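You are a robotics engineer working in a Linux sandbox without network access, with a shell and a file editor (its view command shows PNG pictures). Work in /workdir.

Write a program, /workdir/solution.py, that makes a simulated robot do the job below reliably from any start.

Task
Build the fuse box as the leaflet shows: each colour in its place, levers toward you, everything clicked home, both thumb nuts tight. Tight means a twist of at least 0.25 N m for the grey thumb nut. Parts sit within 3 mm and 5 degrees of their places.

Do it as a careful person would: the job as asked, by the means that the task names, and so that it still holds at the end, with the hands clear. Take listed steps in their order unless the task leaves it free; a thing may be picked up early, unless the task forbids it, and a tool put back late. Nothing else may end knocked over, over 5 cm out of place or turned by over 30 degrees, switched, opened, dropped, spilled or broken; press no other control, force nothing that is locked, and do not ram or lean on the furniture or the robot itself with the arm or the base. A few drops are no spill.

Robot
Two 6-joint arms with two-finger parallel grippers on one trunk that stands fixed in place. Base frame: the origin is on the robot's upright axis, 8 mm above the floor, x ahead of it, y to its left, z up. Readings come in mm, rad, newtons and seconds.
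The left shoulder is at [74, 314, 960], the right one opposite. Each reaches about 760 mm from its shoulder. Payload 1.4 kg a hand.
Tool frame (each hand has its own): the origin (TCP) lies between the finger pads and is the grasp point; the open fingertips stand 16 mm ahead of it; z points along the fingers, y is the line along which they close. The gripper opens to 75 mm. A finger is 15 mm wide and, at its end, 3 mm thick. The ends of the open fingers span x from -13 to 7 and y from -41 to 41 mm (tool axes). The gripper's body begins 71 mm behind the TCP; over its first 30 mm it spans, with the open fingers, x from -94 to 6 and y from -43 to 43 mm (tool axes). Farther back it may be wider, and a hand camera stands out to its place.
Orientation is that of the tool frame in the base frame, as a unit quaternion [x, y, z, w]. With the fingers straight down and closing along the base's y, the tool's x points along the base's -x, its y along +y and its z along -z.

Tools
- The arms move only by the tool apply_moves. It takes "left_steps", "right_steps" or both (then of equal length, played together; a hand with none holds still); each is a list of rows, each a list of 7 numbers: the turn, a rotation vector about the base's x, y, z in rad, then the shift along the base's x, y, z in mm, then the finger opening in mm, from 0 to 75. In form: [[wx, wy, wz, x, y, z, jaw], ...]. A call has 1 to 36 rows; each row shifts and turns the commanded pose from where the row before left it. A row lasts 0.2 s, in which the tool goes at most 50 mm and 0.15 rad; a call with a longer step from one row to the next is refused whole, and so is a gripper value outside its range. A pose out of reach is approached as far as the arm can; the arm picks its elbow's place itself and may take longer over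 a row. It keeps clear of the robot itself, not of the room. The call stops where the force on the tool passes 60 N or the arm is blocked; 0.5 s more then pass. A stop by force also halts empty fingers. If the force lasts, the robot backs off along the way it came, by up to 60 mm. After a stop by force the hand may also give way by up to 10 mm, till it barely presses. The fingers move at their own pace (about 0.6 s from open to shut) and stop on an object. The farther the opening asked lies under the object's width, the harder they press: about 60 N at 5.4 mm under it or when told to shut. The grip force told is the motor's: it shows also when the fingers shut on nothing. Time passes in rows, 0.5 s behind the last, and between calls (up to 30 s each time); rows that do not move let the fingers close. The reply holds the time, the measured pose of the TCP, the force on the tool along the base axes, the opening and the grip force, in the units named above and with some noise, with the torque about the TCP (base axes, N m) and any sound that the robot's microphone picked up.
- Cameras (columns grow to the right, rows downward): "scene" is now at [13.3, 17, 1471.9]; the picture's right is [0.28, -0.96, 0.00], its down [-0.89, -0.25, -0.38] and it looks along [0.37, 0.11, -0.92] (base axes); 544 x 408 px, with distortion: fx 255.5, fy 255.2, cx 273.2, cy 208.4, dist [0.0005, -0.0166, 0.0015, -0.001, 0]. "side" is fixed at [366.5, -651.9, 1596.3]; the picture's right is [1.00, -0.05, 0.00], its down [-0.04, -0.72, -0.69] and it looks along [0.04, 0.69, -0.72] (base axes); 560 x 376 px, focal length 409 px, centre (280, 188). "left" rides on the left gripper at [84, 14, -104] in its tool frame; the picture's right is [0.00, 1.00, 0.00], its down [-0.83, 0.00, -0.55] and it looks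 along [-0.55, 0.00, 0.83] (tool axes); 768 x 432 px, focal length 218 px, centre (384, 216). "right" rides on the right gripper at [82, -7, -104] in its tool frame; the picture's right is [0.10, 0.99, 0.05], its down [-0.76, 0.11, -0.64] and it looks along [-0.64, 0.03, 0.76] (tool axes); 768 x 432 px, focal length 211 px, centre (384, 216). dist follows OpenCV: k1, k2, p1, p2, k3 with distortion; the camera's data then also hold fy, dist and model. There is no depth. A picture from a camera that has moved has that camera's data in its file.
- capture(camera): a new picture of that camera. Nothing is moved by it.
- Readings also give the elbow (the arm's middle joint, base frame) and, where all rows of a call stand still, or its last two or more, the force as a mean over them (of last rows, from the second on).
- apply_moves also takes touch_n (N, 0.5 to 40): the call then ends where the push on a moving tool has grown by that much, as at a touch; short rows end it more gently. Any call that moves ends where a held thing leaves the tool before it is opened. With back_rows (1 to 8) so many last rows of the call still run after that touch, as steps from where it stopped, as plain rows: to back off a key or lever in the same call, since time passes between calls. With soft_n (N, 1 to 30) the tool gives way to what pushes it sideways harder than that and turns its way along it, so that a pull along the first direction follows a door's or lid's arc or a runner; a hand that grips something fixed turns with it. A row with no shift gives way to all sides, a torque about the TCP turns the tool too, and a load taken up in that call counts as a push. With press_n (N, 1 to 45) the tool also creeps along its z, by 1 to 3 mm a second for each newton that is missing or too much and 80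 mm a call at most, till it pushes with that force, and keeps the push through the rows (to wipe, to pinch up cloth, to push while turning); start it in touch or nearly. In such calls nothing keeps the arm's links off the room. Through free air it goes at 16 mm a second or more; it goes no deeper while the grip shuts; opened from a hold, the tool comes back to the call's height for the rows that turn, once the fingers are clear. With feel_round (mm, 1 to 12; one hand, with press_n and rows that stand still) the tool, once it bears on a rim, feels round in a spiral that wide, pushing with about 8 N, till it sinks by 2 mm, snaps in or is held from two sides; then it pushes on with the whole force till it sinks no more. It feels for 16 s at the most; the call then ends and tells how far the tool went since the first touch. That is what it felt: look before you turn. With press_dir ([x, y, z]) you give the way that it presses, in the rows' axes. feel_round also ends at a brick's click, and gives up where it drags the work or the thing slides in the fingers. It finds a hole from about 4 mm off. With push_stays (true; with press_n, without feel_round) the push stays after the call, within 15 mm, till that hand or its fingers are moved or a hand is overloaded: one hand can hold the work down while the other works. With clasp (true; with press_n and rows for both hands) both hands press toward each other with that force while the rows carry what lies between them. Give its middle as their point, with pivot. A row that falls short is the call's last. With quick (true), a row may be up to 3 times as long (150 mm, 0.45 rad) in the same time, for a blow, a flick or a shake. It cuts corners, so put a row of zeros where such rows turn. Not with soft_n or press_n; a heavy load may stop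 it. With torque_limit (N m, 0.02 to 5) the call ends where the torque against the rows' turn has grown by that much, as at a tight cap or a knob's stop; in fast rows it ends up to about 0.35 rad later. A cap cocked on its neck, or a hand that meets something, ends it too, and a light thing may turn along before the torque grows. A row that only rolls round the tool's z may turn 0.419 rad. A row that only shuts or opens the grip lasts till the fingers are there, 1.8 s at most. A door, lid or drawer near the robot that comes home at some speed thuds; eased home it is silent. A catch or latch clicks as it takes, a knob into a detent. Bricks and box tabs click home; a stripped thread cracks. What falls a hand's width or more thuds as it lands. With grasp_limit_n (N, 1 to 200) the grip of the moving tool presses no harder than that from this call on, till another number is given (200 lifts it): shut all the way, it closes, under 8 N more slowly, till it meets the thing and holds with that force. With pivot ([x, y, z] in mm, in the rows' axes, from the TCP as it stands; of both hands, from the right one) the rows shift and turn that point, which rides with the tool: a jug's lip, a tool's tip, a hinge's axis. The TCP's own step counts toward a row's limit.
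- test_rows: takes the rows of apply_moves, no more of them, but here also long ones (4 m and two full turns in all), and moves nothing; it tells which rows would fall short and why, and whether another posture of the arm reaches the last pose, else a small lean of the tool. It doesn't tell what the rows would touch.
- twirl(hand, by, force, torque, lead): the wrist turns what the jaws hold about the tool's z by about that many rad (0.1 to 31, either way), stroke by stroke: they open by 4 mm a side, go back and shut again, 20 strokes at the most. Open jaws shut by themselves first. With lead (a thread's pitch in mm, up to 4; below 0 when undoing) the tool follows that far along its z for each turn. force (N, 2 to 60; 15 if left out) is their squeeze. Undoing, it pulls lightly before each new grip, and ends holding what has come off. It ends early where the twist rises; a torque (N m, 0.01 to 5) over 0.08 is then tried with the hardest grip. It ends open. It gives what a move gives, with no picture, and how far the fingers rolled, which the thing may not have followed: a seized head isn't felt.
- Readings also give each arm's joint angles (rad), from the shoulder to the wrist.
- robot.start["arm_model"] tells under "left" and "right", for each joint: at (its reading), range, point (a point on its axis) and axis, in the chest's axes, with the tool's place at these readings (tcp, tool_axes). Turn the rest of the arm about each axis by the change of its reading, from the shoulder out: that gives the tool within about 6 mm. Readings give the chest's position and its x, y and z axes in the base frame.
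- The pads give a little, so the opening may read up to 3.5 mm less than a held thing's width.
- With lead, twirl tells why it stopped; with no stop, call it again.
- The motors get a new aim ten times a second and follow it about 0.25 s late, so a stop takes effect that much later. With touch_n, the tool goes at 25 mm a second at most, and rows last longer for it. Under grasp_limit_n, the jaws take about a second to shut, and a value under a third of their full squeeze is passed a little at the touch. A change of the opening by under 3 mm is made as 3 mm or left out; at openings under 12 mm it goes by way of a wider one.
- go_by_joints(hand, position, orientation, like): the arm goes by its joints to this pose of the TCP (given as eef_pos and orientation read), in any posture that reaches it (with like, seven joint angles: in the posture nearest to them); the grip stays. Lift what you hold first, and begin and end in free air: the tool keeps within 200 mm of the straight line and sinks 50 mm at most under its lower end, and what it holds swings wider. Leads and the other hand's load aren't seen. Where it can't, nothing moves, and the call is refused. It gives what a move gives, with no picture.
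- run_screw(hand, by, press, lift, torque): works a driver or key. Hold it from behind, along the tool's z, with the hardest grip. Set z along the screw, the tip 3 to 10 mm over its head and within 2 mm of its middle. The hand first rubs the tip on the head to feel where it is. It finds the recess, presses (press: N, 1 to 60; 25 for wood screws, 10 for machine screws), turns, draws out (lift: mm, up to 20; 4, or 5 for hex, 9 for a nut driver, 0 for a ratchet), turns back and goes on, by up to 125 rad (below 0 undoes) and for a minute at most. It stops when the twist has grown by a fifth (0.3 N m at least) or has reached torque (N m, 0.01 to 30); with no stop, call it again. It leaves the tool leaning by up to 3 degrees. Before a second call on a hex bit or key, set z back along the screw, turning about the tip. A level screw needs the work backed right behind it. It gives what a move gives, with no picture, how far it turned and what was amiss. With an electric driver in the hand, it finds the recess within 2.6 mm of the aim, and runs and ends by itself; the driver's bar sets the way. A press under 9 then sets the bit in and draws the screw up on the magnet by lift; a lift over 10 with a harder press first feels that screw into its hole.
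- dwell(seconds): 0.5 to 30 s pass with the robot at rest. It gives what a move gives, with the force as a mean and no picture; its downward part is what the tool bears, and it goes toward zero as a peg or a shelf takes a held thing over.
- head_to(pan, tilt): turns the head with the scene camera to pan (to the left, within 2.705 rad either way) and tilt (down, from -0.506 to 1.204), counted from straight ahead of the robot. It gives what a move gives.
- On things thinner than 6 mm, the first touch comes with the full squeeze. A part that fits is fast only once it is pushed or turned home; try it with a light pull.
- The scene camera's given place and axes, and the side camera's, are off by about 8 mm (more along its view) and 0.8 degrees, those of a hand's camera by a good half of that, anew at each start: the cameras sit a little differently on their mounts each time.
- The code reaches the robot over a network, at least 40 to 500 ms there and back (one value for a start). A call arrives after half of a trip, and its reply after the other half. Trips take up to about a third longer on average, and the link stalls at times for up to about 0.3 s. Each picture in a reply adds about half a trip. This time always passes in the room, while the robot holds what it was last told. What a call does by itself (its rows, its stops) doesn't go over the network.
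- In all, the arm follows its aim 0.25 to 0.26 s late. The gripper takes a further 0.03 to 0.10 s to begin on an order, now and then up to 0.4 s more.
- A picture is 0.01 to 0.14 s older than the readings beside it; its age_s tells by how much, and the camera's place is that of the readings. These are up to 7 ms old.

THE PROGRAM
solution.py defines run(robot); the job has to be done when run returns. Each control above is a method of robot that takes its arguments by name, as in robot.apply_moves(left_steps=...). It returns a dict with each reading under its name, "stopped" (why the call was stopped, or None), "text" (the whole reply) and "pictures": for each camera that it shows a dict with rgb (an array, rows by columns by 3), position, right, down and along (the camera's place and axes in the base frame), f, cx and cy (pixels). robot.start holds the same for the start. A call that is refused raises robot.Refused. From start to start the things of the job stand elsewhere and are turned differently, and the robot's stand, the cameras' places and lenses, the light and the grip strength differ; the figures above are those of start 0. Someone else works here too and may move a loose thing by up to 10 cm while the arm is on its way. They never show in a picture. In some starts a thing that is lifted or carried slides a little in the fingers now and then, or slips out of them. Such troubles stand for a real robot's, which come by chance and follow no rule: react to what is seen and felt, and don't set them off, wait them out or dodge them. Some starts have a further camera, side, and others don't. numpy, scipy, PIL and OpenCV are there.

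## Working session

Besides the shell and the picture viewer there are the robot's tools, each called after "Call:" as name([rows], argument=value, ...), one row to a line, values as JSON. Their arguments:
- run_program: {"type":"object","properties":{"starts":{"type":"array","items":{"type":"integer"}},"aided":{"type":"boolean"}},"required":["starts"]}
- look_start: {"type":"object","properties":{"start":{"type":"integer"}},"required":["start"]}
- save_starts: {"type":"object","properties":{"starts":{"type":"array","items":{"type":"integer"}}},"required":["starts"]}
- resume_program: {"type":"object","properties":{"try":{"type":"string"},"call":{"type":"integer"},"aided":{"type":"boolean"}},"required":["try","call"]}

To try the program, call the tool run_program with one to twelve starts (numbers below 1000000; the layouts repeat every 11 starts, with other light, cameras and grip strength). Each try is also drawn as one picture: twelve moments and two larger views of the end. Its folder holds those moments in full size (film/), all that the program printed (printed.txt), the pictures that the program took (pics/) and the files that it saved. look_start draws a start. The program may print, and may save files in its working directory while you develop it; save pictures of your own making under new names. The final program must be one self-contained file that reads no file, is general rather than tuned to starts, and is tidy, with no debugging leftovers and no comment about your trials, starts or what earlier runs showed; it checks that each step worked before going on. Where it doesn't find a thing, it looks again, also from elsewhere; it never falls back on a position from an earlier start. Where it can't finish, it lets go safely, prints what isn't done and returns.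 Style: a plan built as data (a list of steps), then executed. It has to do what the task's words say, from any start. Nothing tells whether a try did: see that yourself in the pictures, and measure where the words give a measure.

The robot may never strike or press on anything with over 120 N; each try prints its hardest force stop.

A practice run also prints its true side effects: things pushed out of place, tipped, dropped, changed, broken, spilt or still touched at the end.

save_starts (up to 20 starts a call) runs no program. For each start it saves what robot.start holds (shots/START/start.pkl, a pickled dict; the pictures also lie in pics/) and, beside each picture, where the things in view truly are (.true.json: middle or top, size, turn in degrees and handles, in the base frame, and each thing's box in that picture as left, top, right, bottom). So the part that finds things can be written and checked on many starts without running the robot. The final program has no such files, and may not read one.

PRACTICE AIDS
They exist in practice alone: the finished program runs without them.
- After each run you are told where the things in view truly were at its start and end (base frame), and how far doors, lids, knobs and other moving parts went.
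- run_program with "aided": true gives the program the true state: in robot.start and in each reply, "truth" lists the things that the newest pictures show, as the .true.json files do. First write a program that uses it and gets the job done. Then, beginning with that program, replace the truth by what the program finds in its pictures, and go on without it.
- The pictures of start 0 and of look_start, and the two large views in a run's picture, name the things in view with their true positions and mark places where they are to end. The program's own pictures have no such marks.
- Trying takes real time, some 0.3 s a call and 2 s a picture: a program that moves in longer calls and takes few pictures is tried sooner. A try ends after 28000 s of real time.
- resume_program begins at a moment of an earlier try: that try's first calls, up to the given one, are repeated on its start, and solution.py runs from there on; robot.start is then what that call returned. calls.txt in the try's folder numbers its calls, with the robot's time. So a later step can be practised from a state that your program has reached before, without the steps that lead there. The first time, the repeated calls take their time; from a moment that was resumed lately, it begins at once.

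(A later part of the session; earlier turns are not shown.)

Call:
run_program(starts=[69,73,71,68,72,74,75], aided=true)

```text
start 69: the program ran to its end; ended at 4196 s after 1883 calls; force stops 0; side effects: none; picture: runs/029_start69/film.png
truly, at the start (base frame, mm): cable grommet middle [361.0, -408.0, 751.0], turned -108.0 degrees; cable grommet middle [482.0, -541.0, 743.0], turned 160.0 degrees; brown comb busbar middle [634.0, -120.0, 757.0], turned -100.0 degrees; blue comb busbar middle [656.0, -143.0, 746.0], turned 80.0 degrees; fuse box cover middle [555.0, -375.0, 771.0], turned 79.0 degrees; green earth bar middle [374.0, -330.0, 749.0], turned 168.0 degrees; residual current switch middle [740.0, 267.0, 760.0], turned 111.0 degrees; twenty amp breaker middle [592.0, 111.0, 777.0], turned -88.0 degrees; sixteen amp breaker middle [502.0, 209.0, 777.0], turned 97.0 degrees; ten amp breaker middle [510.0, 291.0, 776.0], turned -107.0 degrees; sixteen amp breaker middle [499.0, 175.0, 777.0], turned -86.0 degrees; twenty amp breaker middle [598.0, 161.0, 777.0], turned 68.0 degrees; ten amp breaker middle [503.0, 136.0, 776.0], turned -80.0 degrees; sixteen amp breaker middle [482.0, 60.0, 777.0], turned -112.0 degrees; two amp breaker middle [609.0, 55.0, 776.0], turned -69.0 degrees; night rate contactor middle [616.0, 221.0, 775.0], turned 98.0 degrees
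truly, at the end (base frame, mm): cable grommet middle [603.0, -50.0, 759.0], turned -96.0 degrees; cable grommet middle [482.0, -541.0, 743.0], turned 160.0 degrees; brown comb busbar middle [485.0, -81.0, 796.0], turned -96.0 degrees; blue comb busbar middle [560.0, -88.0, 796.0], turned 84.0 degrees; fuse box cover middle [523.0, -83.0, 796.0], turned -96.0 degrees; green earth bar middle [463.0, -78.0, 769.0], turned 84.0 degrees; residual current switch middle [530.0, -9.0, 787.0], turned -96.0 degrees; twenty amp breaker middle [520.0, -101.0, 787.0], turned -96.0 degrees; sixteen amp breaker middle [517.0, -135.0, 786.0], turned -96.0 degrees; ten amp breaker middle [524.0, -67.0, 786.0], turned -96.0 degrees; sixteen amp breaker middle [522.0, -84.0, 786.0], turned -96.0 degrees; twenty amp breaker middle [527.0, -34.0, 787.0], turned -96.0 degrees; ten amp breaker middle [519.0, -118.0, 786.0], turned -96.0 degrees; sixteen amp breaker middle [525.0, -51.0, 786.0], turned -97.0 degrees; two amp breaker middle [515.0, -151.0, 785.0], turned -96.0 degrees; night rate contactor middle [513.0, -168.0, 785.0], turned -95.0 degrees
failed grommet 374
failed nut 1881
calls 1884 cpu 1047

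start 73: the program ran to its end; ended at 6014 s after 2664 calls; force stops 0; side effects: none; picture: runs/029_start73/film.png
truly, at the start (base frame, mm): cable grommet middle [393.0, -257.0, 753.0], turned -164.0 degrees; cable grommet middle [483.0, -413.0, 745.0], turned 161.0 degrees; brown comb busbar middle [599.0, 19.0, 758.0], turned -88.0 degrees; blue comb busbar middle [702.0, -106.0, 739.0], turned 92.0 degrees; fuse box cover middle [582.0, -243.0, 773.0], turned 95.0 degrees; green earth bar middle [384.0, -212.0, 750.0], turned 44.0 degrees; residual current switch middle [609.0, 402.0, 761.0], turned 106.0 degrees; twenty amp breaker middle [406.0, 241.0, 779.0], turned 79.0 degrees; sixteen amp breaker middle [399.0, 332.0, 778.0], turned 107.0 degrees; ten amp breaker middle [416.0, 380.0, 778.0], turned 107.0 degrees; sixteen amp breaker middle [533.0, 232.0, 778.0], turned -88.0 degrees; twenty amp breaker middle [408.0, 278.0, 779.0], turned -88.0 degrees; ten amp breaker middle [412.0, 168.0, 778.0], turned -93.0 degrees; sixteen amp breaker middle [534.0, 266.0, 778.0], turned 90.0 degrees; two amp breaker middle [509.0, 190.0, 777.0], turned -71.0 degrees; night rate contactor middle [527.0, 329.0, 777.0], turned -72.0 degrees
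truly, at the end (base frame, mm): cable grommet middle [511.0, 93.0, 762.0], turned -174.0 degrees; cable grommet middle [483.0, -413.0, 745.0], turned 161.0 degrees; brown comb busbar middle [431.0, 9.0, 797.0], turned -94.0 degrees; blue comb busbar middle [507.0, 4.0, 797.0], turned -94.0 degrees; fuse box cover middle [470.0, 8.0, 797.0], turned -94.0 degrees; green earth bar middle [410.0, 11.0, 771.0], turned 86.0 degrees; residual current switch middle [412.0, 214.0, 761.0], turned 68.0 degrees; twenty amp breaker middle [468.0, -10.0, 788.0], turned -94.0 degrees; sixteen amp breaker middle [465.0, -43.0, 788.0], turned -94.0 degrees; ten amp breaker middle [470.0, 23.0, 787.0], turned -94.0 degrees; sixteen amp breaker middle [469.0, 7.0, 788.0], turned -94.0 degrees; twenty amp breaker middle [472.0, 57.0, 788.0], turned -94.0 degrees; ten amp breaker middle [466.0, -27.0, 787.0], turned -95.0 degrees; sixteen amp breaker middle [471.0, 40.0, 788.0], turned -94.0 degrees; two amp breaker middle [464.0, -60.0, 787.0], turned -94.0 degrees; night rate contactor middle [463.0, -77.0, 786.0], turned -94.0 degrees
failed grommet 266
failed grommet 450
failed switch 1074
calls 2665 cpu 889

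start 71: the program ran to its end; ended at 2846 s after 1584 calls; force stops 0; side effects: none; picture: runs/029_start71/film.png
truly, at the start (base frame, mm): cable grommet middle [357.0, -424.0, 753.0], turned -65.0 degrees; cable grommet middle [393.0, -522.0, 751.0], turned -64.0 degrees; brown comb busbar middle [631.0, -94.0, 748.0], turned 80.0 degrees; blue comb busbar middle [676.0, -142.0, 743.0], turned -104.0 degrees; fuse box cover middle [534.0, -397.0, 773.0], turned 79.0 degrees; green earth bar middle [364.0, -316.0, 752.0], turned -68.0 degrees; residual current switch middle [650.0, 247.0, 761.0], turned 60.0 degrees; twenty amp breaker middle [454.0, 107.0, 779.0], turned -103.0 degrees; sixteen amp breaker middle [570.0, 175.0, 778.0], turned 95.0 degrees; ten amp breaker middle [485.0, 248.0, 778.0], turned 93.0 degrees; sixteen amp breaker middle [461.0, 146.0, 778.0], turned -116.0 degrees; twenty amp breaker middle [542.0, 21.0, 779.0], turned 71.0 degrees; ten amp breaker middle [470.0, 192.0, 778.0], turned -100.0 degrees; sixteen amp breaker middle [442.0, 37.0, 778.0], turned -115.0 degrees; two amp breaker middle [557.0, 128.0, 777.0], turned -101.0 degrees; night rate contactor middle [548.0, 78.0, 777.0], turned 72.0 degrees
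truly, at the end (base frame, mm): cable grommet middle [561.0, -99.0, 761.0], turned -101.0 degrees; cable grommet middle [545.0, -180.0, 761.0], turned 79.0 degrees; brown comb busbar middle [441.0, -117.0, 797.0], turned -101.0 degrees; blue comb busbar middle [514.0, -132.0, 797.0], turned -101.0 degrees; fuse box cover middle [477.0, -126.0, 797.0], turned -101.0 degrees; green earth bar middle [420.0, -114.0, 771.0], turned 79.0 degrees; residual current switch middle [492.0, -51.0, 789.0], turned -101.0 degrees; twenty amp breaker middle [487.0, -76.0, 788.0], turned -102.0 degrees; sixteen amp breaker middle [468.0, -174.0, 788.0], turned -101.0 degrees; ten amp breaker middle [471.0, -158.0, 787.0], turned -101.0 degrees; sixteen amp breaker middle [477.0, -125.0, 788.0], turned -101.0 degrees; twenty amp breaker middle [474.0, -141.0, 788.0], turned -101.0 degrees; ten amp breaker middle [480.0, -108.0, 787.0], turned -101.0 degrees; sixteen amp breaker middle [484.0, -92.0, 788.0], turned -102.0 degrees; two amp breaker middle [464.0, -190.0, 787.0], turned -101.0 degrees; night rate contactor middle [461.0, -207.0, 786.0], turned -101.0 degrees
calls 1585 cpu 389

start 68: the program ran to its end; ended at 2387 s after 1295 calls; force stops 0; side effects: none; picture: runs/029_start68/film.png
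truly, at the start (base frame, mm): cable grommet middle [475.0, -156.0, 755.0], turned -104.0 degrees; cable grommet middle [452.0, -276.0, 755.0], turned -90.0 degrees; brown comb busbar middle [594.0, 171.0, 761.0], turned -77.0 degrees; blue comb busbar middle [533.0, 405.0, 749.0], turned 107.0 degrees; fuse box cover middle [613.0, -104.0, 776.0], turned 99.0 degrees; green earth bar middle [428.0, -102.0, 754.0], turned 94.0 degrees; residual current switch middle [506.0, 566.0, 764.0], turned 114.0 degrees; twenty amp breaker middle [455.0, 365.0, 782.0], turned -41.0 degrees; sixteen amp breaker middle [426.0, 493.0, 782.0], turned 113.0 degrees; ten amp breaker middle [472.0, 324.0, 781.0], turned -38.0 degrees; sixteen amp breaker middle [324.0, 453.0, 782.0], turned 103.0 degrees; twenty amp breaker middle [314.0, 485.0, 782.0], turned -72.0 degrees; ten amp breaker middle [363.0, 296.0, 781.0], turned -59.0 degrees; sixteen amp breaker middle [448.0, 423.0, 782.0], turned 117.0 degrees; two amp breaker middle [362.0, 364.0, 781.0], turned 92.0 degrees; night rate contactor middle [335.0, 405.0, 780.0], turned 102.0 degrees
truly, at the end (base frame, mm): cable grommet middle [542.0, 219.0, 763.0], turned -76.0 degrees; cable grommet middle [564.0, 134.0, 763.0], turned -76.0 degrees; brown comb busbar middle [435.0, 147.0, 802.0], turned 104.0 degrees; blue comb busbar middle [513.0, 167.0, 802.0], turned -76.0 degrees; fuse box cover middle [475.0, 158.0, 802.0], turned -76.0 degrees; green earth bar middle [414.0, 141.0, 774.0], turned 104.0 degrees; residual current switch middle [454.0, 234.0, 793.0], turned -76.0 degrees; twenty amp breaker middle [460.0, 208.0, 792.0], turned -75.0 degrees; sixteen amp breaker middle [474.0, 156.0, 792.0], turned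 -76.0 degrees; ten amp breaker middle [483.0, 122.0, 791.0], turned -74.0 degrees; sixteen amp breaker middle [487.0, 105.0, 792.0], turned -74.0 degrees; twenty amp breaker middle [478.0, 139.0, 792.0], turned -75.0 degrees; ten amp breaker middle [469.0, 173.0, 791.0], turned -76.0 degrees; sixteen amp breaker middle [465.0, 191.0, 792.0], turned -75.0 degrees; two amp breaker middle [492.0, 87.0, 791.0], turned -75.0 degrees; night rate contactor middle [496.0, 70.0, 790.0], turned -76.0 degrees
calls 1296 cpu 201

start 72: the program ran to its end; ended at 3093 s after 1636 calls; force stops 0; side effects: none; picture: runs/029_start72/film.png
truly, at the start (base frame, mm): cable grommet middle [470.0, -217.0, 750.0], turned 25.0 degrees; cable grommet middle [501.0, -328.0, 750.0], turned -145.0 degrees; brown comb busbar middle [641.0, 88.0, 754.0], turned 93.0 degrees; blue comb busbar middle [682.0, 110.0, 756.0], turned -79.0 degrees; fuse box cover middle [665.0, -181.0, 771.0], turned 99.0 degrees; green earth bar middle [465.0, -131.0, 749.0], turned -58.0 degrees; residual current switch middle [601.0, 426.0, 759.0], turned -17.0 degrees; twenty amp breaker middle [366.0, 446.0, 778.0], turned 104.0 degrees; sixteen amp breaker middle [418.0, 238.0, 777.0], turned -115.0 degrees; ten amp breaker middle [522.0, 362.0, 777.0], turned 82.0 degrees; sixteen amp breaker middle [515.0, 255.0, 777.0], turned 110.0 degrees; twenty amp breaker middle [464.0, 405.0, 778.0], turned -82.0 degrees; ten amp breaker middle [512.0, 315.0, 777.0], turned 101.0 degrees; sixteen amp breaker middle [412.0, 290.0, 777.0], turned -87.0 degrees; two amp breaker middle [387.0, 333.0, 776.0], turned 120.0 degrees; night rate contactor middle [345.0, 373.0, 750.0],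 turned -173.0 degrees
truly, at the end (base frame, mm): cable grommet middle [573.0, 133.0, 758.0], turned 101.0 degrees; cable grommet middle [592.0, 46.0, 758.0], turned -78.0 degrees; brown comb busbar middle [462.0, 65.0, 798.0], turned -79.0 degrees; blue comb busbar middle [541.0, 81.0, 798.0], turned -79.0 degrees; fuse box cover middle [503.0, 72.0, 797.0], turned -78.0 degrees; green earth bar middle [440.0, 61.0, 769.0], turned 101.0 degrees; residual current switch middle [485.0, 152.0, 788.0], turned -78.0 degrees; twenty amp breaker middle [491.0, 126.0, 788.0], turned -78.0 degrees; sixteen amp breaker middle [502.0, 73.0, 787.0], turned -79.0 degrees; ten amp breaker middle [498.0, 91.0, 787.0], turned -78.0 degrees; sixteen amp breaker middle [512.0, 21.0, 787.0], turned -78.0 degrees; twenty amp breaker middle [505.0, 56.0, 788.0], turned -78.0 degrees; ten amp breaker middle [509.0, 38.0, 787.0], turned -78.0 degrees; sixteen amp breaker middle [494.0, 108.0, 787.0], turned -77.0 degrees; two amp breaker middle [516.0, 3.0, 786.0], turned -78.0 degrees; night rate contactor middle [519.0, -14.0, 786.0], turned -79.0 degrees
calls 1637 cpu 256

start 74: the program ran to its end; ended at 2705 s after 1539 calls; force stops 0; side effects: none; picture: runs/029_start74/film.png
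truly, at the start (base frame, mm): cable grommet middle [409.0, -84.0, 762.0], turned -88.0 degrees; cable grommet middle [382.0, -140.0, 759.0], turned 175.0 degrees; brown comb busbar middle [595.0, 280.0, 763.0], turned -97.0 degrees; blue comb busbar middle [644.0, 245.0, 768.0], turned -84.0 degrees; fuse box cover middle [601.0, -93.0, 783.0], turned -86.0 degrees; green earth bar middle [397.0, 6.0, 759.0], turned -89.0 degrees; residual current switch middle [462.0, 648.0, 771.0], turned 119.0 degrees; twenty amp breaker middle [514.0, 451.0, 789.0], turned -73.0 degrees; sixteen amp breaker middle [388.0, 408.0, 789.0], turned -92.0 degrees; ten amp breaker middle [360.0, 593.0, 788.0], turned -102.0 degrees; sixteen amp breaker middle [385.0, 495.0, 789.0], turned -100.0 degrees; twenty amp breaker middle [486.0, 503.0, 789.0], turned -84.0 degrees; ten amp breaker middle [376.0, 447.0, 788.0], turned 96.0 degrees; sixteen amp breaker middle [365.0, 544.0, 789.0], turned -80.0 degrees; two amp breaker middle [518.0, 398.0, 788.0], turned 109.0 degrees; night rate contactor middle [499.0, 556.0, 787.0], turned -89.0 degrees
truly, at the end (base frame, mm): cable grommet middle [400.0, -57.0, 762.0], turned -89.0 degrees; cable grommet middle [362.0, -128.0, 753.0], turned -126.0 degrees; brown comb busbar middle [416.0, 242.0, 809.0], turned -83.0 degrees; blue comb busbar middle [495.0, 251.0, 809.0], turned -83.0 degrees; fuse box cover middle [434.0, 515.0, 783.0], turned 7.0 degrees; green earth bar middle [394.0, 239.0, 781.0], turned 96.0 degrees; residual current switch middle [446.0, 325.0, 799.0], turned -84.0 degrees; twenty amp breaker middle [458.0, 229.0, 799.0], turned -83.0 degrees; sixteen amp breaker middle [455.0, 246.0, 799.0], turned -83.0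 degrees; ten amp breaker middle [453.0, 264.0, 798.0], turned -84.0 degrees; sixteen amp breaker middle [462.0, 193.0, 799.0], turned -83.0 degrees; twenty amp breaker middle [449.0, 299.0, 799.0], turned -84.0 degrees; ten amp breaker middle [460.0, 211.0, 798.0], turned -83.0 degrees; sixteen amp breaker middle [451.0, 281.0, 799.0], turned -84.0 degrees; two amp breaker middle [464.0, 176.0, 798.0], turned -83.0 degrees; night rate contactor middle [466.0, 159.0, 797.0], turned -83.0 degrees
failed grommet 156
failed grommet 270
failed cover 1523
calls 1540 cpu 380

start 75: the program ran to its end; ended at 2976 s after 1489 calls; force stops 0; side effects: none; picture: runs/029_start75/film.png
truly, at the start (base frame, mm): cable grommet middle [460.0, -110.0, 749.0], turned -40.0 degrees; cable grommet middle [460.0, -175.0, 749.0], turned -36.0 degrees; brown comb busbar middle [628.0, 208.0, 744.0], turned -76.0 degrees; blue comb busbar middle [689.0, 209.0, 739.0], turned -82.0 degrees; fuse box cover middle [634.0, -35.0, 769.0], turned 101.0 degrees; green earth bar middle [457.0, -30.0, 748.0], turned 102.0 degrees; residual current switch middle [567.0, 587.0, 757.0], turned 179.0 degrees; twenty amp breaker middle [502.0, 445.0, 775.0], turned -78.0 degrees; sixteen amp breaker middle [387.0, 358.0, 775.0], turned -87.0 degrees; ten amp breaker middle [485.0, 486.0, 774.0], turned -97.0 degrees; sixteen amp breaker middle [494.0, 383.0, 775.0], turned -56.0 degrees; twenty amp breaker middle [372.0, 482.0, 775.0], turned -81.0 degrees; ten amp breaker middle [392.0, 423.0, 774.0], turned 78.0 degrees; sixteen amp breaker middle [365.0, 512.0, 775.0], turned -82.0 degrees; two amp breaker middle [359.0, 571.0, 774.0], turned 113.0 degrees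; night rate contactor middle [463.0, 537.0, 773.0], turned 104.0 degrees
truly, at the end (base frame, mm): cable grommet middle [559.0, 285.0, 756.0], turned -82.0 degrees; cable grommet middle [569.0, 200.0, 756.0], turned -83.0 degrees; brown comb busbar middle [449.0, 228.0, 794.0], turned 97.0 degrees; blue comb busbar middle [525.0, 237.0, 794.0], turned 97.0 degrees; fuse box cover middle [488.0, 234.0, 794.0], turned -83.0 degrees; green earth bar middle [428.0, 226.0, 767.0], turned 97.0 degrees; residual current switch middle [477.0, 308.0, 785.0], turned -84.0 degrees; twenty amp breaker middle [489.0, 216.0, 784.0], turned -83.0 degrees; sixteen amp breaker middle [483.0, 266.0, 784.0], turned -84.0 degrees; ten amp breaker middle [491.0, 199.0, 783.0], turned -83.0 degrees; sixteen amp breaker middle [493.0, 182.0, 784.0], turned -83.0 degrees; twenty amp breaker middle [481.0, 283.0, 784.0], turned -84.0 degrees; ten amp breaker middle [485.0, 249.0, 783.0], turned -84.0 degrees; sixteen amp breaker middle [487.0, 233.0, 784.0], turned -83.0 degrees; two amp breaker middle [495.0, 166.0, 783.0], turned -83.0 degrees; night rate contactor middle [497.0, 149.0, 783.0], turned -83.0 degrees
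calls 1490 cpu 355
```

```bash
cd /workdir && cat dev/tr.sh && N=60 W=200 dev/tr.sh 29 69 73 74
```

```text
#!/bin/sh
# tr.sh RUN STARTS... : only troubles, with the line before
r=$1; shift
for s in "$@"; do echo "== $s"; grep -v -e "^   off" -e '!! nut \[' -e '!! final' /workdir/runs/0${r}_start$s/trace.txt | grep -B1 -E '!!|##|missing \[.+\]' --no-group-separator | sed -E 's/ c[0-9.]+//; s/\.0([],])/\1/g; s/!! [a-z ]*: (the )?/!! /' | cut -c1-${W:-110} | awk '!s[$0]++' | head -${N:-40}; done
== 69
missing ['red', 'green', 'orange', 'blue busbar', 'earth bar', 'grommet', 'nut', 'nut'] scale 0.981
[42] grommet drag r from[132,22,7] by[-0,-60,0] at[-3,10,7] lean33
[45] !! grommet is not where it was
[64] grommet fit
[87] !! no way to bring it is found
[107] grommet pick r at[0,7,12] yx z[0,-0.7,-0.7] sk0 lean45
[118] !! fingers shut to 0.0 mm, not 33.8 mm
[136] grommet pick r at[0,-7,12] yx z[0,0.7,-0.7] sk0 lean45
[145] !! fingers do not get round the grommet
[145] grommet pick r at[0,5,14] yx z[0,-0.7,-0.7] sk0 lean45
[160] !! fingers shut to 0.0 mm, not 33.8 mm
[178] grommet pick r at[0,-7,12] yx z[0,0.7,-0.7] sk0 lean45
[191] !! fingers shut to 0.0 mm, not 33.8 mm
[199] grommet drag r from[128,46,-1] by[-0,-80,0] at[1,9,8] lean38
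[202] !! grommet is not where it was
[210] !! no way to bring it is found
[218] !! no way to bring it is found
[226] grommet drag r from[129,-3,-1] by[-0,-40,0] at[1,7,11] lean28
[229] !! grommet is not where it was
[247] grommet pick r at[0,4,14] yx z[0,-1,-0.3] sk0 lean15
[261] !! fingers shut to 0.0 mm, not 33.8 mm
[269] grommet drag r from[129,48,1] by[-0,-100,0] at[1,8,9] lean23
[272] !! grommet is not where it was
[280] grommet drag r from[129,-7,-1] by[20,0,0] at[-5,8,7] lean32
[283] !! grommet is not where it was
[301] grommet pick r at[12,6,8] yz z[-0.5,-0.9,0] sk0 lean29
[312] !! fingers shut to 0.0 mm, not 15.9 mm
[320] grommet pick l at[0,-7,12] yx z[0,0.7,-0.7] sk0 lean45
[328] !! fingers do not get round the grommet
[328] grommet pick l at[0,7,12] yx z[0,-0.7,-0.7] sk0 lean45
[341] !! fingers shut to 0.0 mm, not 33.8 mm
[350] grommet pick l at[0,-7,12] yx z[0,0.7,-0.7] sk0 lean45
[365] !! fingers shut to 0.0 mm, not 33.8 mm
[374] !! no way to bring it is found
## failed grommet 374
[405] earth bar hand_over l at[0,0,10] yy z[0.5,0,-0.9] sk0.0 lean59
[409] !! earth bar is not as it seemed
[409] earth bar hand_over l at[-15,0,10] yy z[0.5,0,-0.9] sk0.0 lean59
[412] !! earth bar has slid in the fingers
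[481] switch lay [315,-205]
[483] !! switch has slid in the fingers
[544] red pick l at[0,0,51] yx z[0,-0.5,-0.9] sk0 lean28
[547] !! red is not where it was
[555] red pick l at[8,0,61] yy z[0.7,0,-0.7] sk0 lean45
[557] !! red is not where it was
[882] red fit
[916] !! no way to bring it is found
[1542] nut fit
[1746] !! no way to bring it is found
[1755] !! no way to bring it is found
[1763] nut drag l from[-248,205,1] by[-180,-0,0] at[16,-3,10] lean52
[1766] !! nut is not as it seemed
[1766] !! no way to bring it is found
[1774] !! no way to bring it is found
[1782] !! no way to bring it is found
[1790] !! no way to bring it is found
[1798] nut drag l from[-251,208,-1] by[-180,-0,0] at[-0,-10,19] lean53
[1809] !! nut is not where it was
[1817] !! no way to bring it is found
[1825] !! no way to bring it is found
== 73
missing ['cover', 'red', 'yellow', 'blue busbar', 'brown busbar', 'earth bar', 'switch'] scale 0.962
[42] grommet pick r at[0,0,18] yx z[0,-0.5,-0.9] sk0 lean35
[44] !! grommet is not where it was
[44] grommet pick l at[-3,6,8] yz z[0.5,-0.9,0] sk0 lean33
[49] !! grommet is not where it was
[58] grommet pick r at[0,0,16] yx z[0,0.5,-0.9] sk0 lean39
[60] !! grommet is not where it was
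[60] grommet pick r at[0,-7,12] yx z[0,0.7,-0.7] sk0 lean52
[62] !! grommet is not where it was
[70] grommet pick r at[-16,0,10] yy z[0.5,0,-0.9] sk0 lean30
[72] !! grommet is not where it was
[72] grommet drag l from[-573,274,-3] by[-0,-100,0] at[-0,-4,18] lean61
[76] !! grommet is not where it was
[85] grommet pick r at[16,0,10] yy z[-0.5,0,-0.9] sk0 lean33
[87] !! grommet is not where it was
[87] grommet pick r at[0,0,-2] yx z[0,-0.5,0.9] sk0 lean31
[109] !! fingers do not get round the grommet
[109] grommet pick r at[0,0,18] yx z[0,0.7,-0.7] sk0 lean47
[123] !! fingers shut to 0.0 mm, not 33.1 mm
[131] grommet pick r at[0,0,16] yx z[0,-0.7,-0.7] sk0 lean44
[135] !! grommet is not where it was
[161] grommet fit
[199] !! grommet is not home
[199] grommet pick l at[3,0,14] yy z[-0.5,0,-0.9] sk0 lean30
[214] !! fingers shut to 0.0 mm, not 10.8 mm
[214] grommet pick r at[0,4,8] yx z[0,-0.3,-1] sk0 lean10
[228] !! fingers shut to 0.0 mm, not 33.1 mm
[237] grommet pick r at[0,7,12] yx z[0,-0.7,-0.7] sk0 lean45
[250] !! fingers shut to 0.0 mm, not 33.1 mm
[250] red pick l at[0,0,51] yy z[0,0,-1] sk0 lean1
[253] !! red is not where it was
[253] grommet pick l at[0,-7,12] yx z[0,0.7,-0.7] sk0 lean45
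[255] !! grommet is not where it was
[264] grommet pick r at[0,0,9] yy z[-0.3,0,-1] sk0 lean14
[266] !! grommet is not where it was
## failed grommet 266
[266] grommet pick r at[0,5,14] yx z[0,-0.7,-0.7] sk0 lean45
[268] !! grommet is not where it was
[284] grommet drag l from[-481,320,-7] by[-0,-30,0] at[11,10,9] lean63
[288] !! grommet is not where it was
[296] grommet pick l at[-3,4,8] yz z[0.5,-0.9,0] sk0 lean30
[300] !! grommet is not where it was
[308] grommet drag l from[-96,84,-1] by[-40,-0,0] at[2,7,13] lean29
[320] !! grommet is not where it was
[320] grommet drag l from[-59,85,5] by[-60,-0,0] at[16,-3,-4] lean31
[323] !! grommet is not where it was
[331] grommet pick r at[0,-5,14] yx z[0,0.7,-0.7] sk0 lean45
[341] !! fingers shut to 0.0 mm, not 33.1 mm
[341] grommet pick l at[0,-7,12] yx z[0,0.7,-0.7] sk0 lean45
[354] !! fingers shut to 0.0 mm, not 33.1 mm
[363] grommet pick r at[0,0,16] yy z[-0.5,0,-0.9] sk0 lean29
[365] !! grommet is not where it was
[365] grommet pick r at[0,-5,14] yx z[0,0.7,-0.7] sk0 lean45
[380] !! fingers shut to 0.0 mm, not 33.1 mm
[388] grommet pick r at[0,0,10] yy z[0.5,0,-0.9] sk0 lean33
[390] !! grommet is not where it was
[390] grommet pick l at[12,4,8] yz z[-0.5,-0.9,0] sk0 lean30
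[393] !! grommet is not where it was
[401] grommet drag r from[-17,-85,1] by[20,0,0] at[-2,7,10] lean13
[405] !! grommet is not where it was
== 74
missing ['blue', 'blue', 'yellow', 'green', 'nut', 'nut'] scale 1.014
[42] grommet pick l at[0,0,8] yy z[-0.3,0,-1] sk0 lean36
[44] !! grommet is not where it was
[44] grommet pick l at[0,0,15] yy z[0.5,0,-0.9] sk0 lean30
[46] !! grommet is not where it was
[55] grommet pick l at[0,0,8] yy z[0.3,0,-1] sk0 lean36
[58] !! grommet is not where it was
[58] grommet pick l at[0,0,11] yy z[-0.5,0,-0.9] sk0 lean31
[60] !! grommet is not where it was
[69] grommet pick l at[0,0,8] yy z[-0.3,0,1] sk0 lean36
[72] !! grommet is not where it was
[72] grommet pick l at[0,0,19] yx z[0,0.5,-0.9] sk0 lean32
[74] !! grommet is not where it was
[83] grommet pick l at[0,0,17] yx z[0,-0.3,-1] sk0 lean24
[86] !! grommet is not where it was
[86] grommet pick l at[0,0,6] yy z[0.5,0,0.9] sk0 lean30
[88] !! grommet is not where it was
[97] grommet pick l at[-16,0,8] yy z[0.3,0,-1] sk0 lean36
[100] !! grommet is not where it was
[100] grommet pick l at[16,0,8] yy z[-0.3,0,-1] sk0 lean15
[102] !! grommet is not where it was
[111] grommet pick l at[0,0,17] yx z[0,0.3,-1] sk0 lean24
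[114] !! grommet is not where it was
[114] grommet pick l at[0,0,19] yx z[0,-0.5,-0.9] sk0 lean32
[116] !! grommet is not where it was
[125] grommet pick l at[0,0,8] yy z[0.3,0,1] sk0 lean36
[128] !! grommet is not where it was
[128] grommet pick l at[0,0,6] yy z[-0.5,0,0.9] sk0 lean30
[130] !! grommet is not where it was
[139] grommet pick l at[0,0,15] yy z[-0.3,0,-1] sk0 lean36
[142] !! grommet is not where it was
[142] grommet pick l at[0,0,11] yy z[0.5,0,-0.9] sk0 lean29
[144] !! grommet is not where it was
[153] grommet pick l at[0,0,-1] yx z[0,0.3,1] sk0 lean24
[156] !! grommet is not where it was
## failed grommet 156
[156] grommet pick l at[-16,0,8] yy z[0.3,0,-1] sk0 lean15
[158] !! grommet is not where it was
[167] grommet pick l at[0,0,8] yy z[-0.3,0,-1] sk0 lean36
[170] !! grommet is not where it was
[170] grommet pick l at[0,0,8] yy z[0.3,0,-1] sk0 lean15
[172] !! grommet is not where it was
[181] grommet pick l at[0,0,17] yx z[0,-0.3,-1] sk0 lean24
[184] !! grommet is not where it was
[184] grommet pick l at[16,0,8] yy z[-0.3,0,-1] sk0 lean15
[186] !! grommet is not where it was
[195] grommet pick l at[0,0,17] yx z[0,0.3,-1] sk0 lean24
[198] !! grommet is not where it was
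[198] grommet pick l at[0,0,8] yy z[-0.3,0,1] sk0 lean14
[200] !! grommet is not where it was
[209] grommet pick l at[0,0,8] yy z[0.3,0,1] sk0 lean36
[212] !! grommet is not where it was
[212] grommet pick l at[0,0,19] yx z[0,0.5,-0.9] sk0 lean32
[214] !! grommet is not where it was
[223] grommet pick l at[0,0,19] yx z[0,-0.5,-0.9] sk0 lean33
[226] !! grommet is not where it was
[226] grommet pick l at[-7,0,17] yy z[0.3,0,-1] sk0 lean15
[228] !! grommet is not where it was
[237] grommet pick l at[0,0,13] yy z[-0.3,0,-1] sk0 lean36
[240] !! grommet is not where it was
```

```bash
cd /workdir && cat dev/lib.py && cat src/c2_kinds.py
```

```text
import sys,time,os; sys.path.insert(0,'/workdir/dev')
from base import *
for f in sorted(glob.glob('/workdir/src/*.py'),key=lambda f:f.replace('_',' ')): exec(compile(open(f).read(),f,'exec'))
toolpose=reading_pose
def rundir(run,start=None): return glob.glob(f'/workdir/runs/{run:03d}_start'+('*' if start is None else str(start)))[0]
def overlay(v,E,s=2,win=None,Ms=None):
    o=cv2.resize(v.rgb.astype(np.uint8),None,fx=s,fy=s,interpolation=cv2.INTER_CUBIC)
    for j,e in enumerate(E):
        off=e.places-(e.pixels*e.normal).sum(1)[:,None]; g=(e.trust*np.exp(-.5*off**2)).max(1) if len(off) else []
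        for p,q in zip(e.pixels,g): cv2.circle(o,(int((p[0]*s-.5)*16),int((p[1]*s-.5)*16)),16 if s>=2 else 8,(0,255,0) if q>.25 else (255,0,0),-1,cv2.LINE_AA,4)
    if win: o=o[int(win[1]*s):int(win[3]*s),int(win[0]*s):int(win[2]*s)]
    return o
def loadlog(run,start=None):
    L=[]
    for f in sorted(glob.glob(rundir(run,start)+'/log[0-9]*.pkl')): L+=pickle.load(open(f,'rb'))
    return L
def decode(p): return dict(p,rgb=cv2.imdecode(p['rgb'],1)[:,:,::-1].copy())
def logviews(run,st,flipped=False):
    out=[]; last=None
    for e in loadlog(run,st):
        if 'left_eef_pos' in e['r']: last=e['r']
        if e['name']=='capture':
            for c,p in e['r']['pictures'].items():
                p=decode(p); v=View(flip(p) if flipped and c in SIDES else p); v.cam=c; v.last=last; v.e=e; v.pic=p
                if c in SIDES: v.tool=toolpose(last,c); v.w=last[c+'_gripper_width']
                out.append(v)
    return out
def load9(st):
    """views of run 9 in the board's frame"""
    C=pickle.load(open(f'/workdir/dev/c9_{st}.pkl','rb')); V=logviews(9,st)[1:]; K=inv(C['board'])
    for v,P,T in zip(V,C['poses'],C['tools']):
        v.pose=K@P; v.own=[(Shape(fingers_model(v.w,range(3))),K@T),(Shape(palm_model(v.w)),K@T)]
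    sh={k:Shape(KINDS[k].solids,C['scale']) for k in KINDS}
    return V,sh,[(sh['board'],np.eye(4)),(sh['base'],K@C['base']),(Shape(table_model()),np.eye(4))],C
exec(open('/workdir/dev/ckpt.py').read())
def fmt(T): return f"{T[:3,3].round(1).tolist()} {np.degrees(rotvec(T)).round(1).tolist()}"
def ck(run,st,n): return load_state(open(glob.glob(rundir(run,st)+f'/ck{n:04d}_*')[0],'rb').read())
def extra_text(r):
    return ' | '.join(l for l in r['text'].split('\n') if l and l!='taken' and not l.startswith(('left','right','clock','chest','head pan','stops so far')))
def calls(L,a,b,name=None):
    for e in L:
        if not a<=e['n']<=b: continue
        r=e['r']; kw=e['kw']
        if e['name']=='capture':
            s=''
            if name: s=' '.join(f"{t['centre']} y{t['yaw']:.0f} t{t['tilt']} {t['foot_top_z']}" for t in r.get('truth',[]) if name in t['name']).replace('.0','')
            if 'things' in e:
                B=inv(e['things'][1][1]); s+=''.join(f" | {k} {fmt(B@T)} {n} {u:.2f}" for k,T,n,u,h in e['things'] if h)+f" base {e['things'][1][3]:.2f}"
            print(e['n'],'cap',kw['camera'][0],s); continue
        h=kw.get('hand') or ('left' if 'left_steps' in kw else 'right'); rows=np.array(kw.get(h+'_steps',[[0]*7]),float)
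        print(e['n'],h[0],len(rows),rows[:,3:6].sum(0).round(1).tolist(),{k:v for k,v in kw.items() if 'steps' not in k and k!='press_dir'} or '','->',np.array(r[h+'_eef_pos']).tolist(),'F',np.round(r.get(h+'_mean force',r[h+'_wrist_force'])).astype(int).tolist(),'w',r[h+'_gripper_width'],extra_text(r)[:170])
def eview(e):
    c=e['kw']['camera']; v=View(decode(e['r']['pictures'][c]))
    if 'cam' in e: v.pose=e['cam']; v.develop(e['gain'],np.array([e['palette'][i] if n in GROUND else c for i,(n,c) in enumerate(PAINTS.items())],np.float32))
    return v
@cache
def kshape(k,s): return Shape(KINDS[k].solids,s)
def eitems(e):
    B=e['things'][0][1]
    return [(kshape(k,e['scale']),T) for k,T,*_ in e['things']]+[(Shape(fingers_model(w,range(3))+palm_model(w)),T) for T,w in e['hands'].values()]+[(Shape(table_model()),B),(Shape(leaflet_model(208,'white')),B@e['leaflet'])]
def show(L,ns,name='a',win=(234,20,534,220),s=2,mode='side',cols=None):
    ims=[]; D={e['n']:e for e in L}
    for n in ns:
        e=D[n]; v=eview(e); x0,y0,x1,y1=win or (0,0,*v.size)
        up=lambda a:np.ascontiguousarray(cv2.resize(np.clip(a,0,255).astype(np.uint8),None,fx=s,fy=s,interpolation=cv2.INTER_CUBIC)[::-1,::-1])
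        im=up(v.rgb[y0:y1,x0:x1]); more=[]
        if 'things' in e and mode!='raw':
            d=Drawing(v,eitems(e),(np.array([x0,y0]),np.array([x1,y1])),fine=max(int(s),1))
            if mode=='side': more=[up(d.rgb)]
            else:
                f=d.face[::-1,::-1]; m=(f!=np.roll(f,1,0))|(f!=np.roll(f,1,1)); m&=(np.add.outer(np.arange(len(m)),np.arange(m.shape[1]))%3==0); im[m]=(255,0,255)
        cv2.putText(im,str(n),(3,14),0,.5,(255,0,0),1); ims+=[im]+more
    sheet(ims,cols or 2,name)
def moves(L,name,tol=1.6):
    last=[]
    for e in L:
        if e['name']!='capture': continue
        for t in e['r'].get('truth',[]):
            if name in t['name'] and not any(np.abs(np.array(t['centre'])-c).max()<tol for c in last):
                last.append(t['centre']); print(e['n'],t['centre'],t['yaw'],t['tilt'],t['foot_top_z'])
def sounds(L): print([(e['n'],extra_text(e['r'])[:60]) for e in L if extra_text(e['r'])])
def tcalls(L,a,b,name,ref=None):
    """compact calls; truth of the nearest `name` to the held part, in the frame of the truth `ref`=(name, kit xyz of its centre)"""
    out=[]; R=None
    for e in L:
        r=e['r']; kw=e['kw']
        if ref and 'things' in e:
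            for t in r.get('truth',[]):
                if ref[0] in t['name']: B=e['things'][1][1]; R=pose(B[:3,:3],np.array(t['centre'])-B[:3,:3]@(np.array(ref[1])*e['scale']))
        if not a<=e['n']<=b: continue
        if e['name']=='capture':
            s=f"\n{e['n']} cap{kw['camera'][0]}"
            if 'things' in e:
                B=inv(e['things'][1][1]); H=[(k,T,n,u) for k,T,n,u,h in e['things'] if h]
                for k,T,n,u in H:
                    c=apply(T,kshape(k,e['scale']).middle); s+=f" est{apply(B,c).round(1).tolist()}{np.degrees(rotvec(B@T)).round(1).tolist()} {n}/{u:.2f}"
                    tt=[t for t in r.get('truth',[]) if name in t['name']]
                    if tt:
                        t=min(tt,key=lambda t:np.linalg.norm(t['centre']-c)); s+=f" true{(apply(inv(R),t['centre']) if R is not None else np.array(t['centre'])).round(1).tolist()} y{t['yaw']:.0f} t{t['tilt']}"
                s+=f" b{e['things'][1][3]:.2f}"
            out.append(s.replace(', ',',')); continue
        h=kw.get('hand') or ('left' if 'left_steps' in kw else 'right'); rows=np.array(kw.get(h+'_steps',[[0]*7]),float)
        out.append(f" | {rows[:,3:6].sum(0).round().astype(int).tolist()}F{np.round(r.get(h+'_mean force',r[h+'_wrist_force'])).astype(int).tolist()}".replace(', ',',')+(f" w{r[h+'_gripper_width']}" if abs(rows[:,:6]).max()<1e-9 else '')+extra_text(r)[:70])
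    print(''.join(out))
def crops(items,name='a',size=300,cols=4,mode='side',margin=10):
    """items: (entry, kind[, index]) -> real|model crops around that thing"""
    ims=[]
    for e,kind in items:
        v=eview(e); C=[T for k,T,*_ in e['things'] if k==kind]; T=min(C,key=lambda T:np.linalg.norm(T[:3,3]-apply(v.pose,[0,-30,150])))
        lo,hi=v.window([(kshape(kind,e['scale']),T)],margin); c=(lo+hi)//2; r=min(max(hi-lo)//2,214); c=np.clip(c,r,v.size-r); lo,hi=c-r,c+r
        up=lambda a:np.ascontiguousarray(cv2.resize(np.clip(a,0,255).astype(np.uint8),(size,size),interpolation=cv2.INTER_CUBIC)[::-1,::-1])
        im=up(v.rgb[lo[1]:hi[1],lo[0]:hi[0]]); cv2.putText(im,str(e['n']),(3,14),0,.5,(255,0,0),1); ims.append(im)
        if mode=='side': ims.append(up(Drawing(v,eitems(e),(lo,hi),fine=3).rgb))
    sheet(ims,cols,name)
def near(L,kind,d=200):
    return [(e['n'],round(np.linalg.norm(T[:3,3]-e['cam'][:3,3])),round(float(u),2),(h or '-')[0]) for e in L if 'things' in e for k,T,n,u,h in e['things'] if k==kind and n>20 and np.linalg.norm(T[:3,3]-e['cam'][:3,3])<d]
exec(open('/workdir/dev/tune.py').read())
exec(open('/workdir/dev/det.py').read())
def cap(L,n): return min((e for e in L if 'things' in e),key=lambda e:abs(e['n']-n+.1))
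def resid(L,start):
    """reading minus integrated command, per call"""
    out=[]; aim={}
    for e in L:
        r,kw=e['r'],e['kw']
        if not aim: aim={h:reading_pose(start or r,h) for h in SIDES}
        if e['name']!='apply_moves': continue
        h='left' if 'left_steps' in kw else 'right'
        for row in kw[h+'_steps']: aim[h]=nudge(aim[h],np.roll(row[:6],3))
        T=reading_pose(r,h); out.append((e['n'],h,gap(aim[h],T),np.array(r.get(h+'_mean force',r[h+'_wrist_force'])),extra_text(r)))
        if r['stopped']: aim[h]=T
    return out
def at(L,ns,point=None,r=60,size=240,cols=5,name='a',model=False,items=None):
    """crops round a base-frame point (or the tool) in several captures; r in mm"""
    ims=[]
    for LL,n,p in items or [(L,n,point) for n in ns]:
        e=cap(LL,n); v=eview(e); p=apply(e['hands'][e['kw']['camera']][0],[0,0,15]) if p is None else np.array(p,float)
        c=v.project(p).astype(int); k=int(min(r*v.f/max(apply(inv(v.pose),p)[2],30),200)); c=np.clip(c,k,v.size-k); lo,hi=c-k,c+k
        up=lambda a:np.ascontiguousarray(cv2.resize(np.clip(a,0,255).astype(np.uint8),(size,size),interpolation=cv2.INTER_CUBIC)[::-1,::-1])
        im=up(v.rgb[lo[1]:hi[1],lo[0]:hi[0]]); cv2.putText(im,str(e['n']),(3,14),0,.5,(255,0,0),1); ims.append(im)
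        if model: ims.append(up(Drawing(v,eitems(e),(lo,hi),fine=3).rgb))
    sheet(ims,cols,name)
def caps(L,a,b): return [e['n'] for e in L if 'things' in e and a<=e['n']<=b]
exec(open('/workdir/dev/presses.py').read())
def restore(F,e):
    """sets a checkpointed crew to the estimates of a capture entry; gives hand and view"""
    W=F.world; h=W.hands[e['kw']['camera']]
    v=View(decode(e['r']['pictures'][h.side])); v.develop(h.gain,h.palette); v.pose=e['cam']
    for s,(T,w) in e['hands'].items():
        H=W.hands[s]; H.open_to(w); H.rel=inv(H.arm.pose)@T
    for t,(k,T,n,u,_) in zip(W.known(),e['things']):
        assert t.kind==k; t.rel=inv(t.parent.pose)@T if t.parent else T; t.shown,t.support=n,u
    v.own=W.moving_items()
    return h,v
def relook(run,st,a,b,F=None,out=None):
    """replays the captures after checkpoint a"""
    F=F or ck(run,st,a); W=F.world
    class R:
        def capture(s,camera): return dict(pictures={camera:decode(s.e['r']['pictures'][camera])})
    F.robot=R()
    for e in loadlog(run,st):
        if not a<e['n']<=b: continue
        if e['name']!='capture':
            for h in F.hands: h.read(e['r'])
        else:
            F.robot.e=e; h=W.hands[e['kw']['camera']]; t=time.time(); F.look(h)
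            print(e['n'],h.side[0],'board %d %.2f->%.2f base %.2f->%.2f'%(W.board.shown,e['things'][0][3],W.board.support,e['things'][1][3],W.base.support),'short %.1f'%h.arm.errors[12],h.rel[:3,3].round(1),'%.1fs'%(time.time()-t),out(F) if out else '')
    return F
def scene(run,st,n,L=None):
    """crew and view as after capture n"""
    L=L or loadlog(run,st); e=cap(L,n); ns=sorted(int(os.path.basename(f)[2:6]) for f in glob.glob(rundir(run,st)+'/ck*')); ns=[k for k in ns if k<e['n']]
    F=ck(run,st,ns[-1]); W=F.world
    if [t.kind for t in W.known()]!=[t[0] for t in e['things']]: return None
    for t,(k,T,_,_,h) in zip(W.known(),e['things']):
        if h: t.parent=W.hands[h]
        elif isinstance(t.parent,Hand): t.parent=W.base if abs(apply(inv(W.base.pose),T[:3,3])[:2]/[125,85]).max()<1 else W.board
    return (F,*restore(F,e))
exec(open('/workdir/dev/plan_map.py').read())


@dataclass
class Patch:
    """A box on a part whose two sides along `axis` can be pinched."""
    axis: str
    x: object
    y: object
    z: object
    cost: float = 0.0
    skews: str = ''         # an axis about which the fingers may be askew at first, as the part will follow
    fussy: float = 0.0      # the cost of coming at it diagonally


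@dataclass
class Kind:
    solids: list
    count: int = 1
    paints: tuple = ()      # the colours that it is sought by
    rests: tuple = ()       # the ways in which it can lie, upright first
    twins: tuple = ()       # the turns that leave it as it was
    patches: tuple = ()
    heft: float = 0.01      # cost for each mm that it is held off its middle
    lays: tuple = ()        # the ways in which it is safely laid down, if not all of them
    drag: float = 3.0       # the cost of sliding it, which is high if it tips easily
    slants: int = 24        # from how many directions a patch may be approached
    core: float = None      # the height of the middle of its bulk, if thin parts stand out from that
    period: float = None    # the spacing of features that repeat along it

    @cached_property
    def look_alikes(self):
        """The turns about its middle that change it, but leave it in about the same space."""
        shape, found = Shape(self.solids), [np.eye(4)]
        size, middle = shape.high - shape.low, shift(shape.middle if self.core is None else self.core * UP)
        for R in Rotation.create_group('O').as_matrix():
            known = any(np.allclose((T @ twin)[:3, :3], R, atol=1e-6) for T in found for twin in self.twins)
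            if not known and abs(abs(R @ size) - size).max() < 14:
                found.append(middle @ pose(R) @ inv(middle))
        return found[1:]

    def unlikeliness(self, T):
        """Log odds against a pose: things seldom lie on their heads."""
        return 0.5 * (max((T @ twin)[2, 2] for twin in self.twins) < -0.7)


UPRIGHT = (np.eye(4),)
HALF_TURN = UPRIGHT + (turn('z', 180),)
ROLLED = UPRIGHT + (turn('x', 90), turn('x', 180))
TIPPED = UPRIGHT + (turn('y', 90), turn('y', -90))


def device_kind(solids, count, paint, half, slants=24):
    patches = [Patch('y', half, 21.6, (42.6, 64)), Patch('x', half, 21.6, (40, 64), 0.5),
               Patch('x', half, 43.5, (5, 42.6), 1)]
    patches += [Patch('z', half, (k * 21.6, k * 43.5), (0, 42.6), 1) for k in (-1, 1)]
    return Kind(solids, count, (paint,), TIPPED, UPRIGHT, patches, 0.02, (), 12, slants)


def busbar_kind(colour):
    teeth = np.arange(-4, 5) * PITCH
    patches = [Patch('y', 78.1, 2.8, (0, 11), 0, 'x')]
    patches += [Patch('z', (x - 6, x + 6), 2.8, (-7.7, 11), 1, 'y', 8) for x in teeth[[0, 1, 7, 8]]]
    return Kind(busbar_model(colour), 1, (colour,), ROLLED, HALF_TURN, patches, lays=(turn('x', 90), turn('x', -90)),
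                core=5.5, period=PITCH)


KINDS = {
    'board': Kind(board_model()),
    'base': Kind(base_model()),
    'cover': Kind(cover_model(), 1, ('white',), UPRIGHT, UPRIGHT,
                  [Patch('x', (k * 108.8, k * 119.4), (-37.4, 13.3), (42.9, 57)) for k in (-1, 1)], 0.03),
    'strip': Kind(strip_model(), 1, ('red', 'yellow'), ROLLED[:2] + (turn('x', -90),), UPRIGHT,
                  [Patch('y', 95.7, 7.7, (0, 9.8)), Patch('y', 95.7, 7.7, (3, 9.8)), Patch('z', 95.7, 7.7, (0, 9.8))]),
    **{colour: device_kind(breaker_model(colour, top), ROW.count(colour), colour, 8.35)
       for colour, top in dict(blue=69.6, red=70.6, yellow=68.6, green=67.6, orange=66.7).items()},
    'blue busbar': busbar_kind('blue'),
    'brown busbar': busbar_kind('brown'),
    'earth bar': Kind(earth_model(), 1, ('fir',), ROLLED, HALF_TURN,
                      [Patch('y', 53, 5.5, (0, 10.7)), Patch('z', 48.4, 5.5, (0, 15))], period=SCREW_PITCH),
    'grommet': Kind(grommet_model(), 2, ('black',), ROLLED[:2],
                    HALF_TURN + tuple(shift(0, 0, 16.2) @ turn(axis, 180) for axis in 'xy'),
                    [Patch(axis, 17.2, 5.6, (0, 16.2), cost) for axis, cost in dict(y=0, x=1.5, z=1).items()], drag=12),
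    'switch': device_kind(switch_model(), 1, 'white', 17, 48),
    'nut': Kind(nut_model(), 2, ('slate',), ROLLED + (turn('x', 50),), tuple(turn('z', a) for a in range(0, 360, 15)),
                [Patch('y', 5, 13, (6.3, 17))], 0.1, TIPPED, 20, 90, 11.6),
}
```

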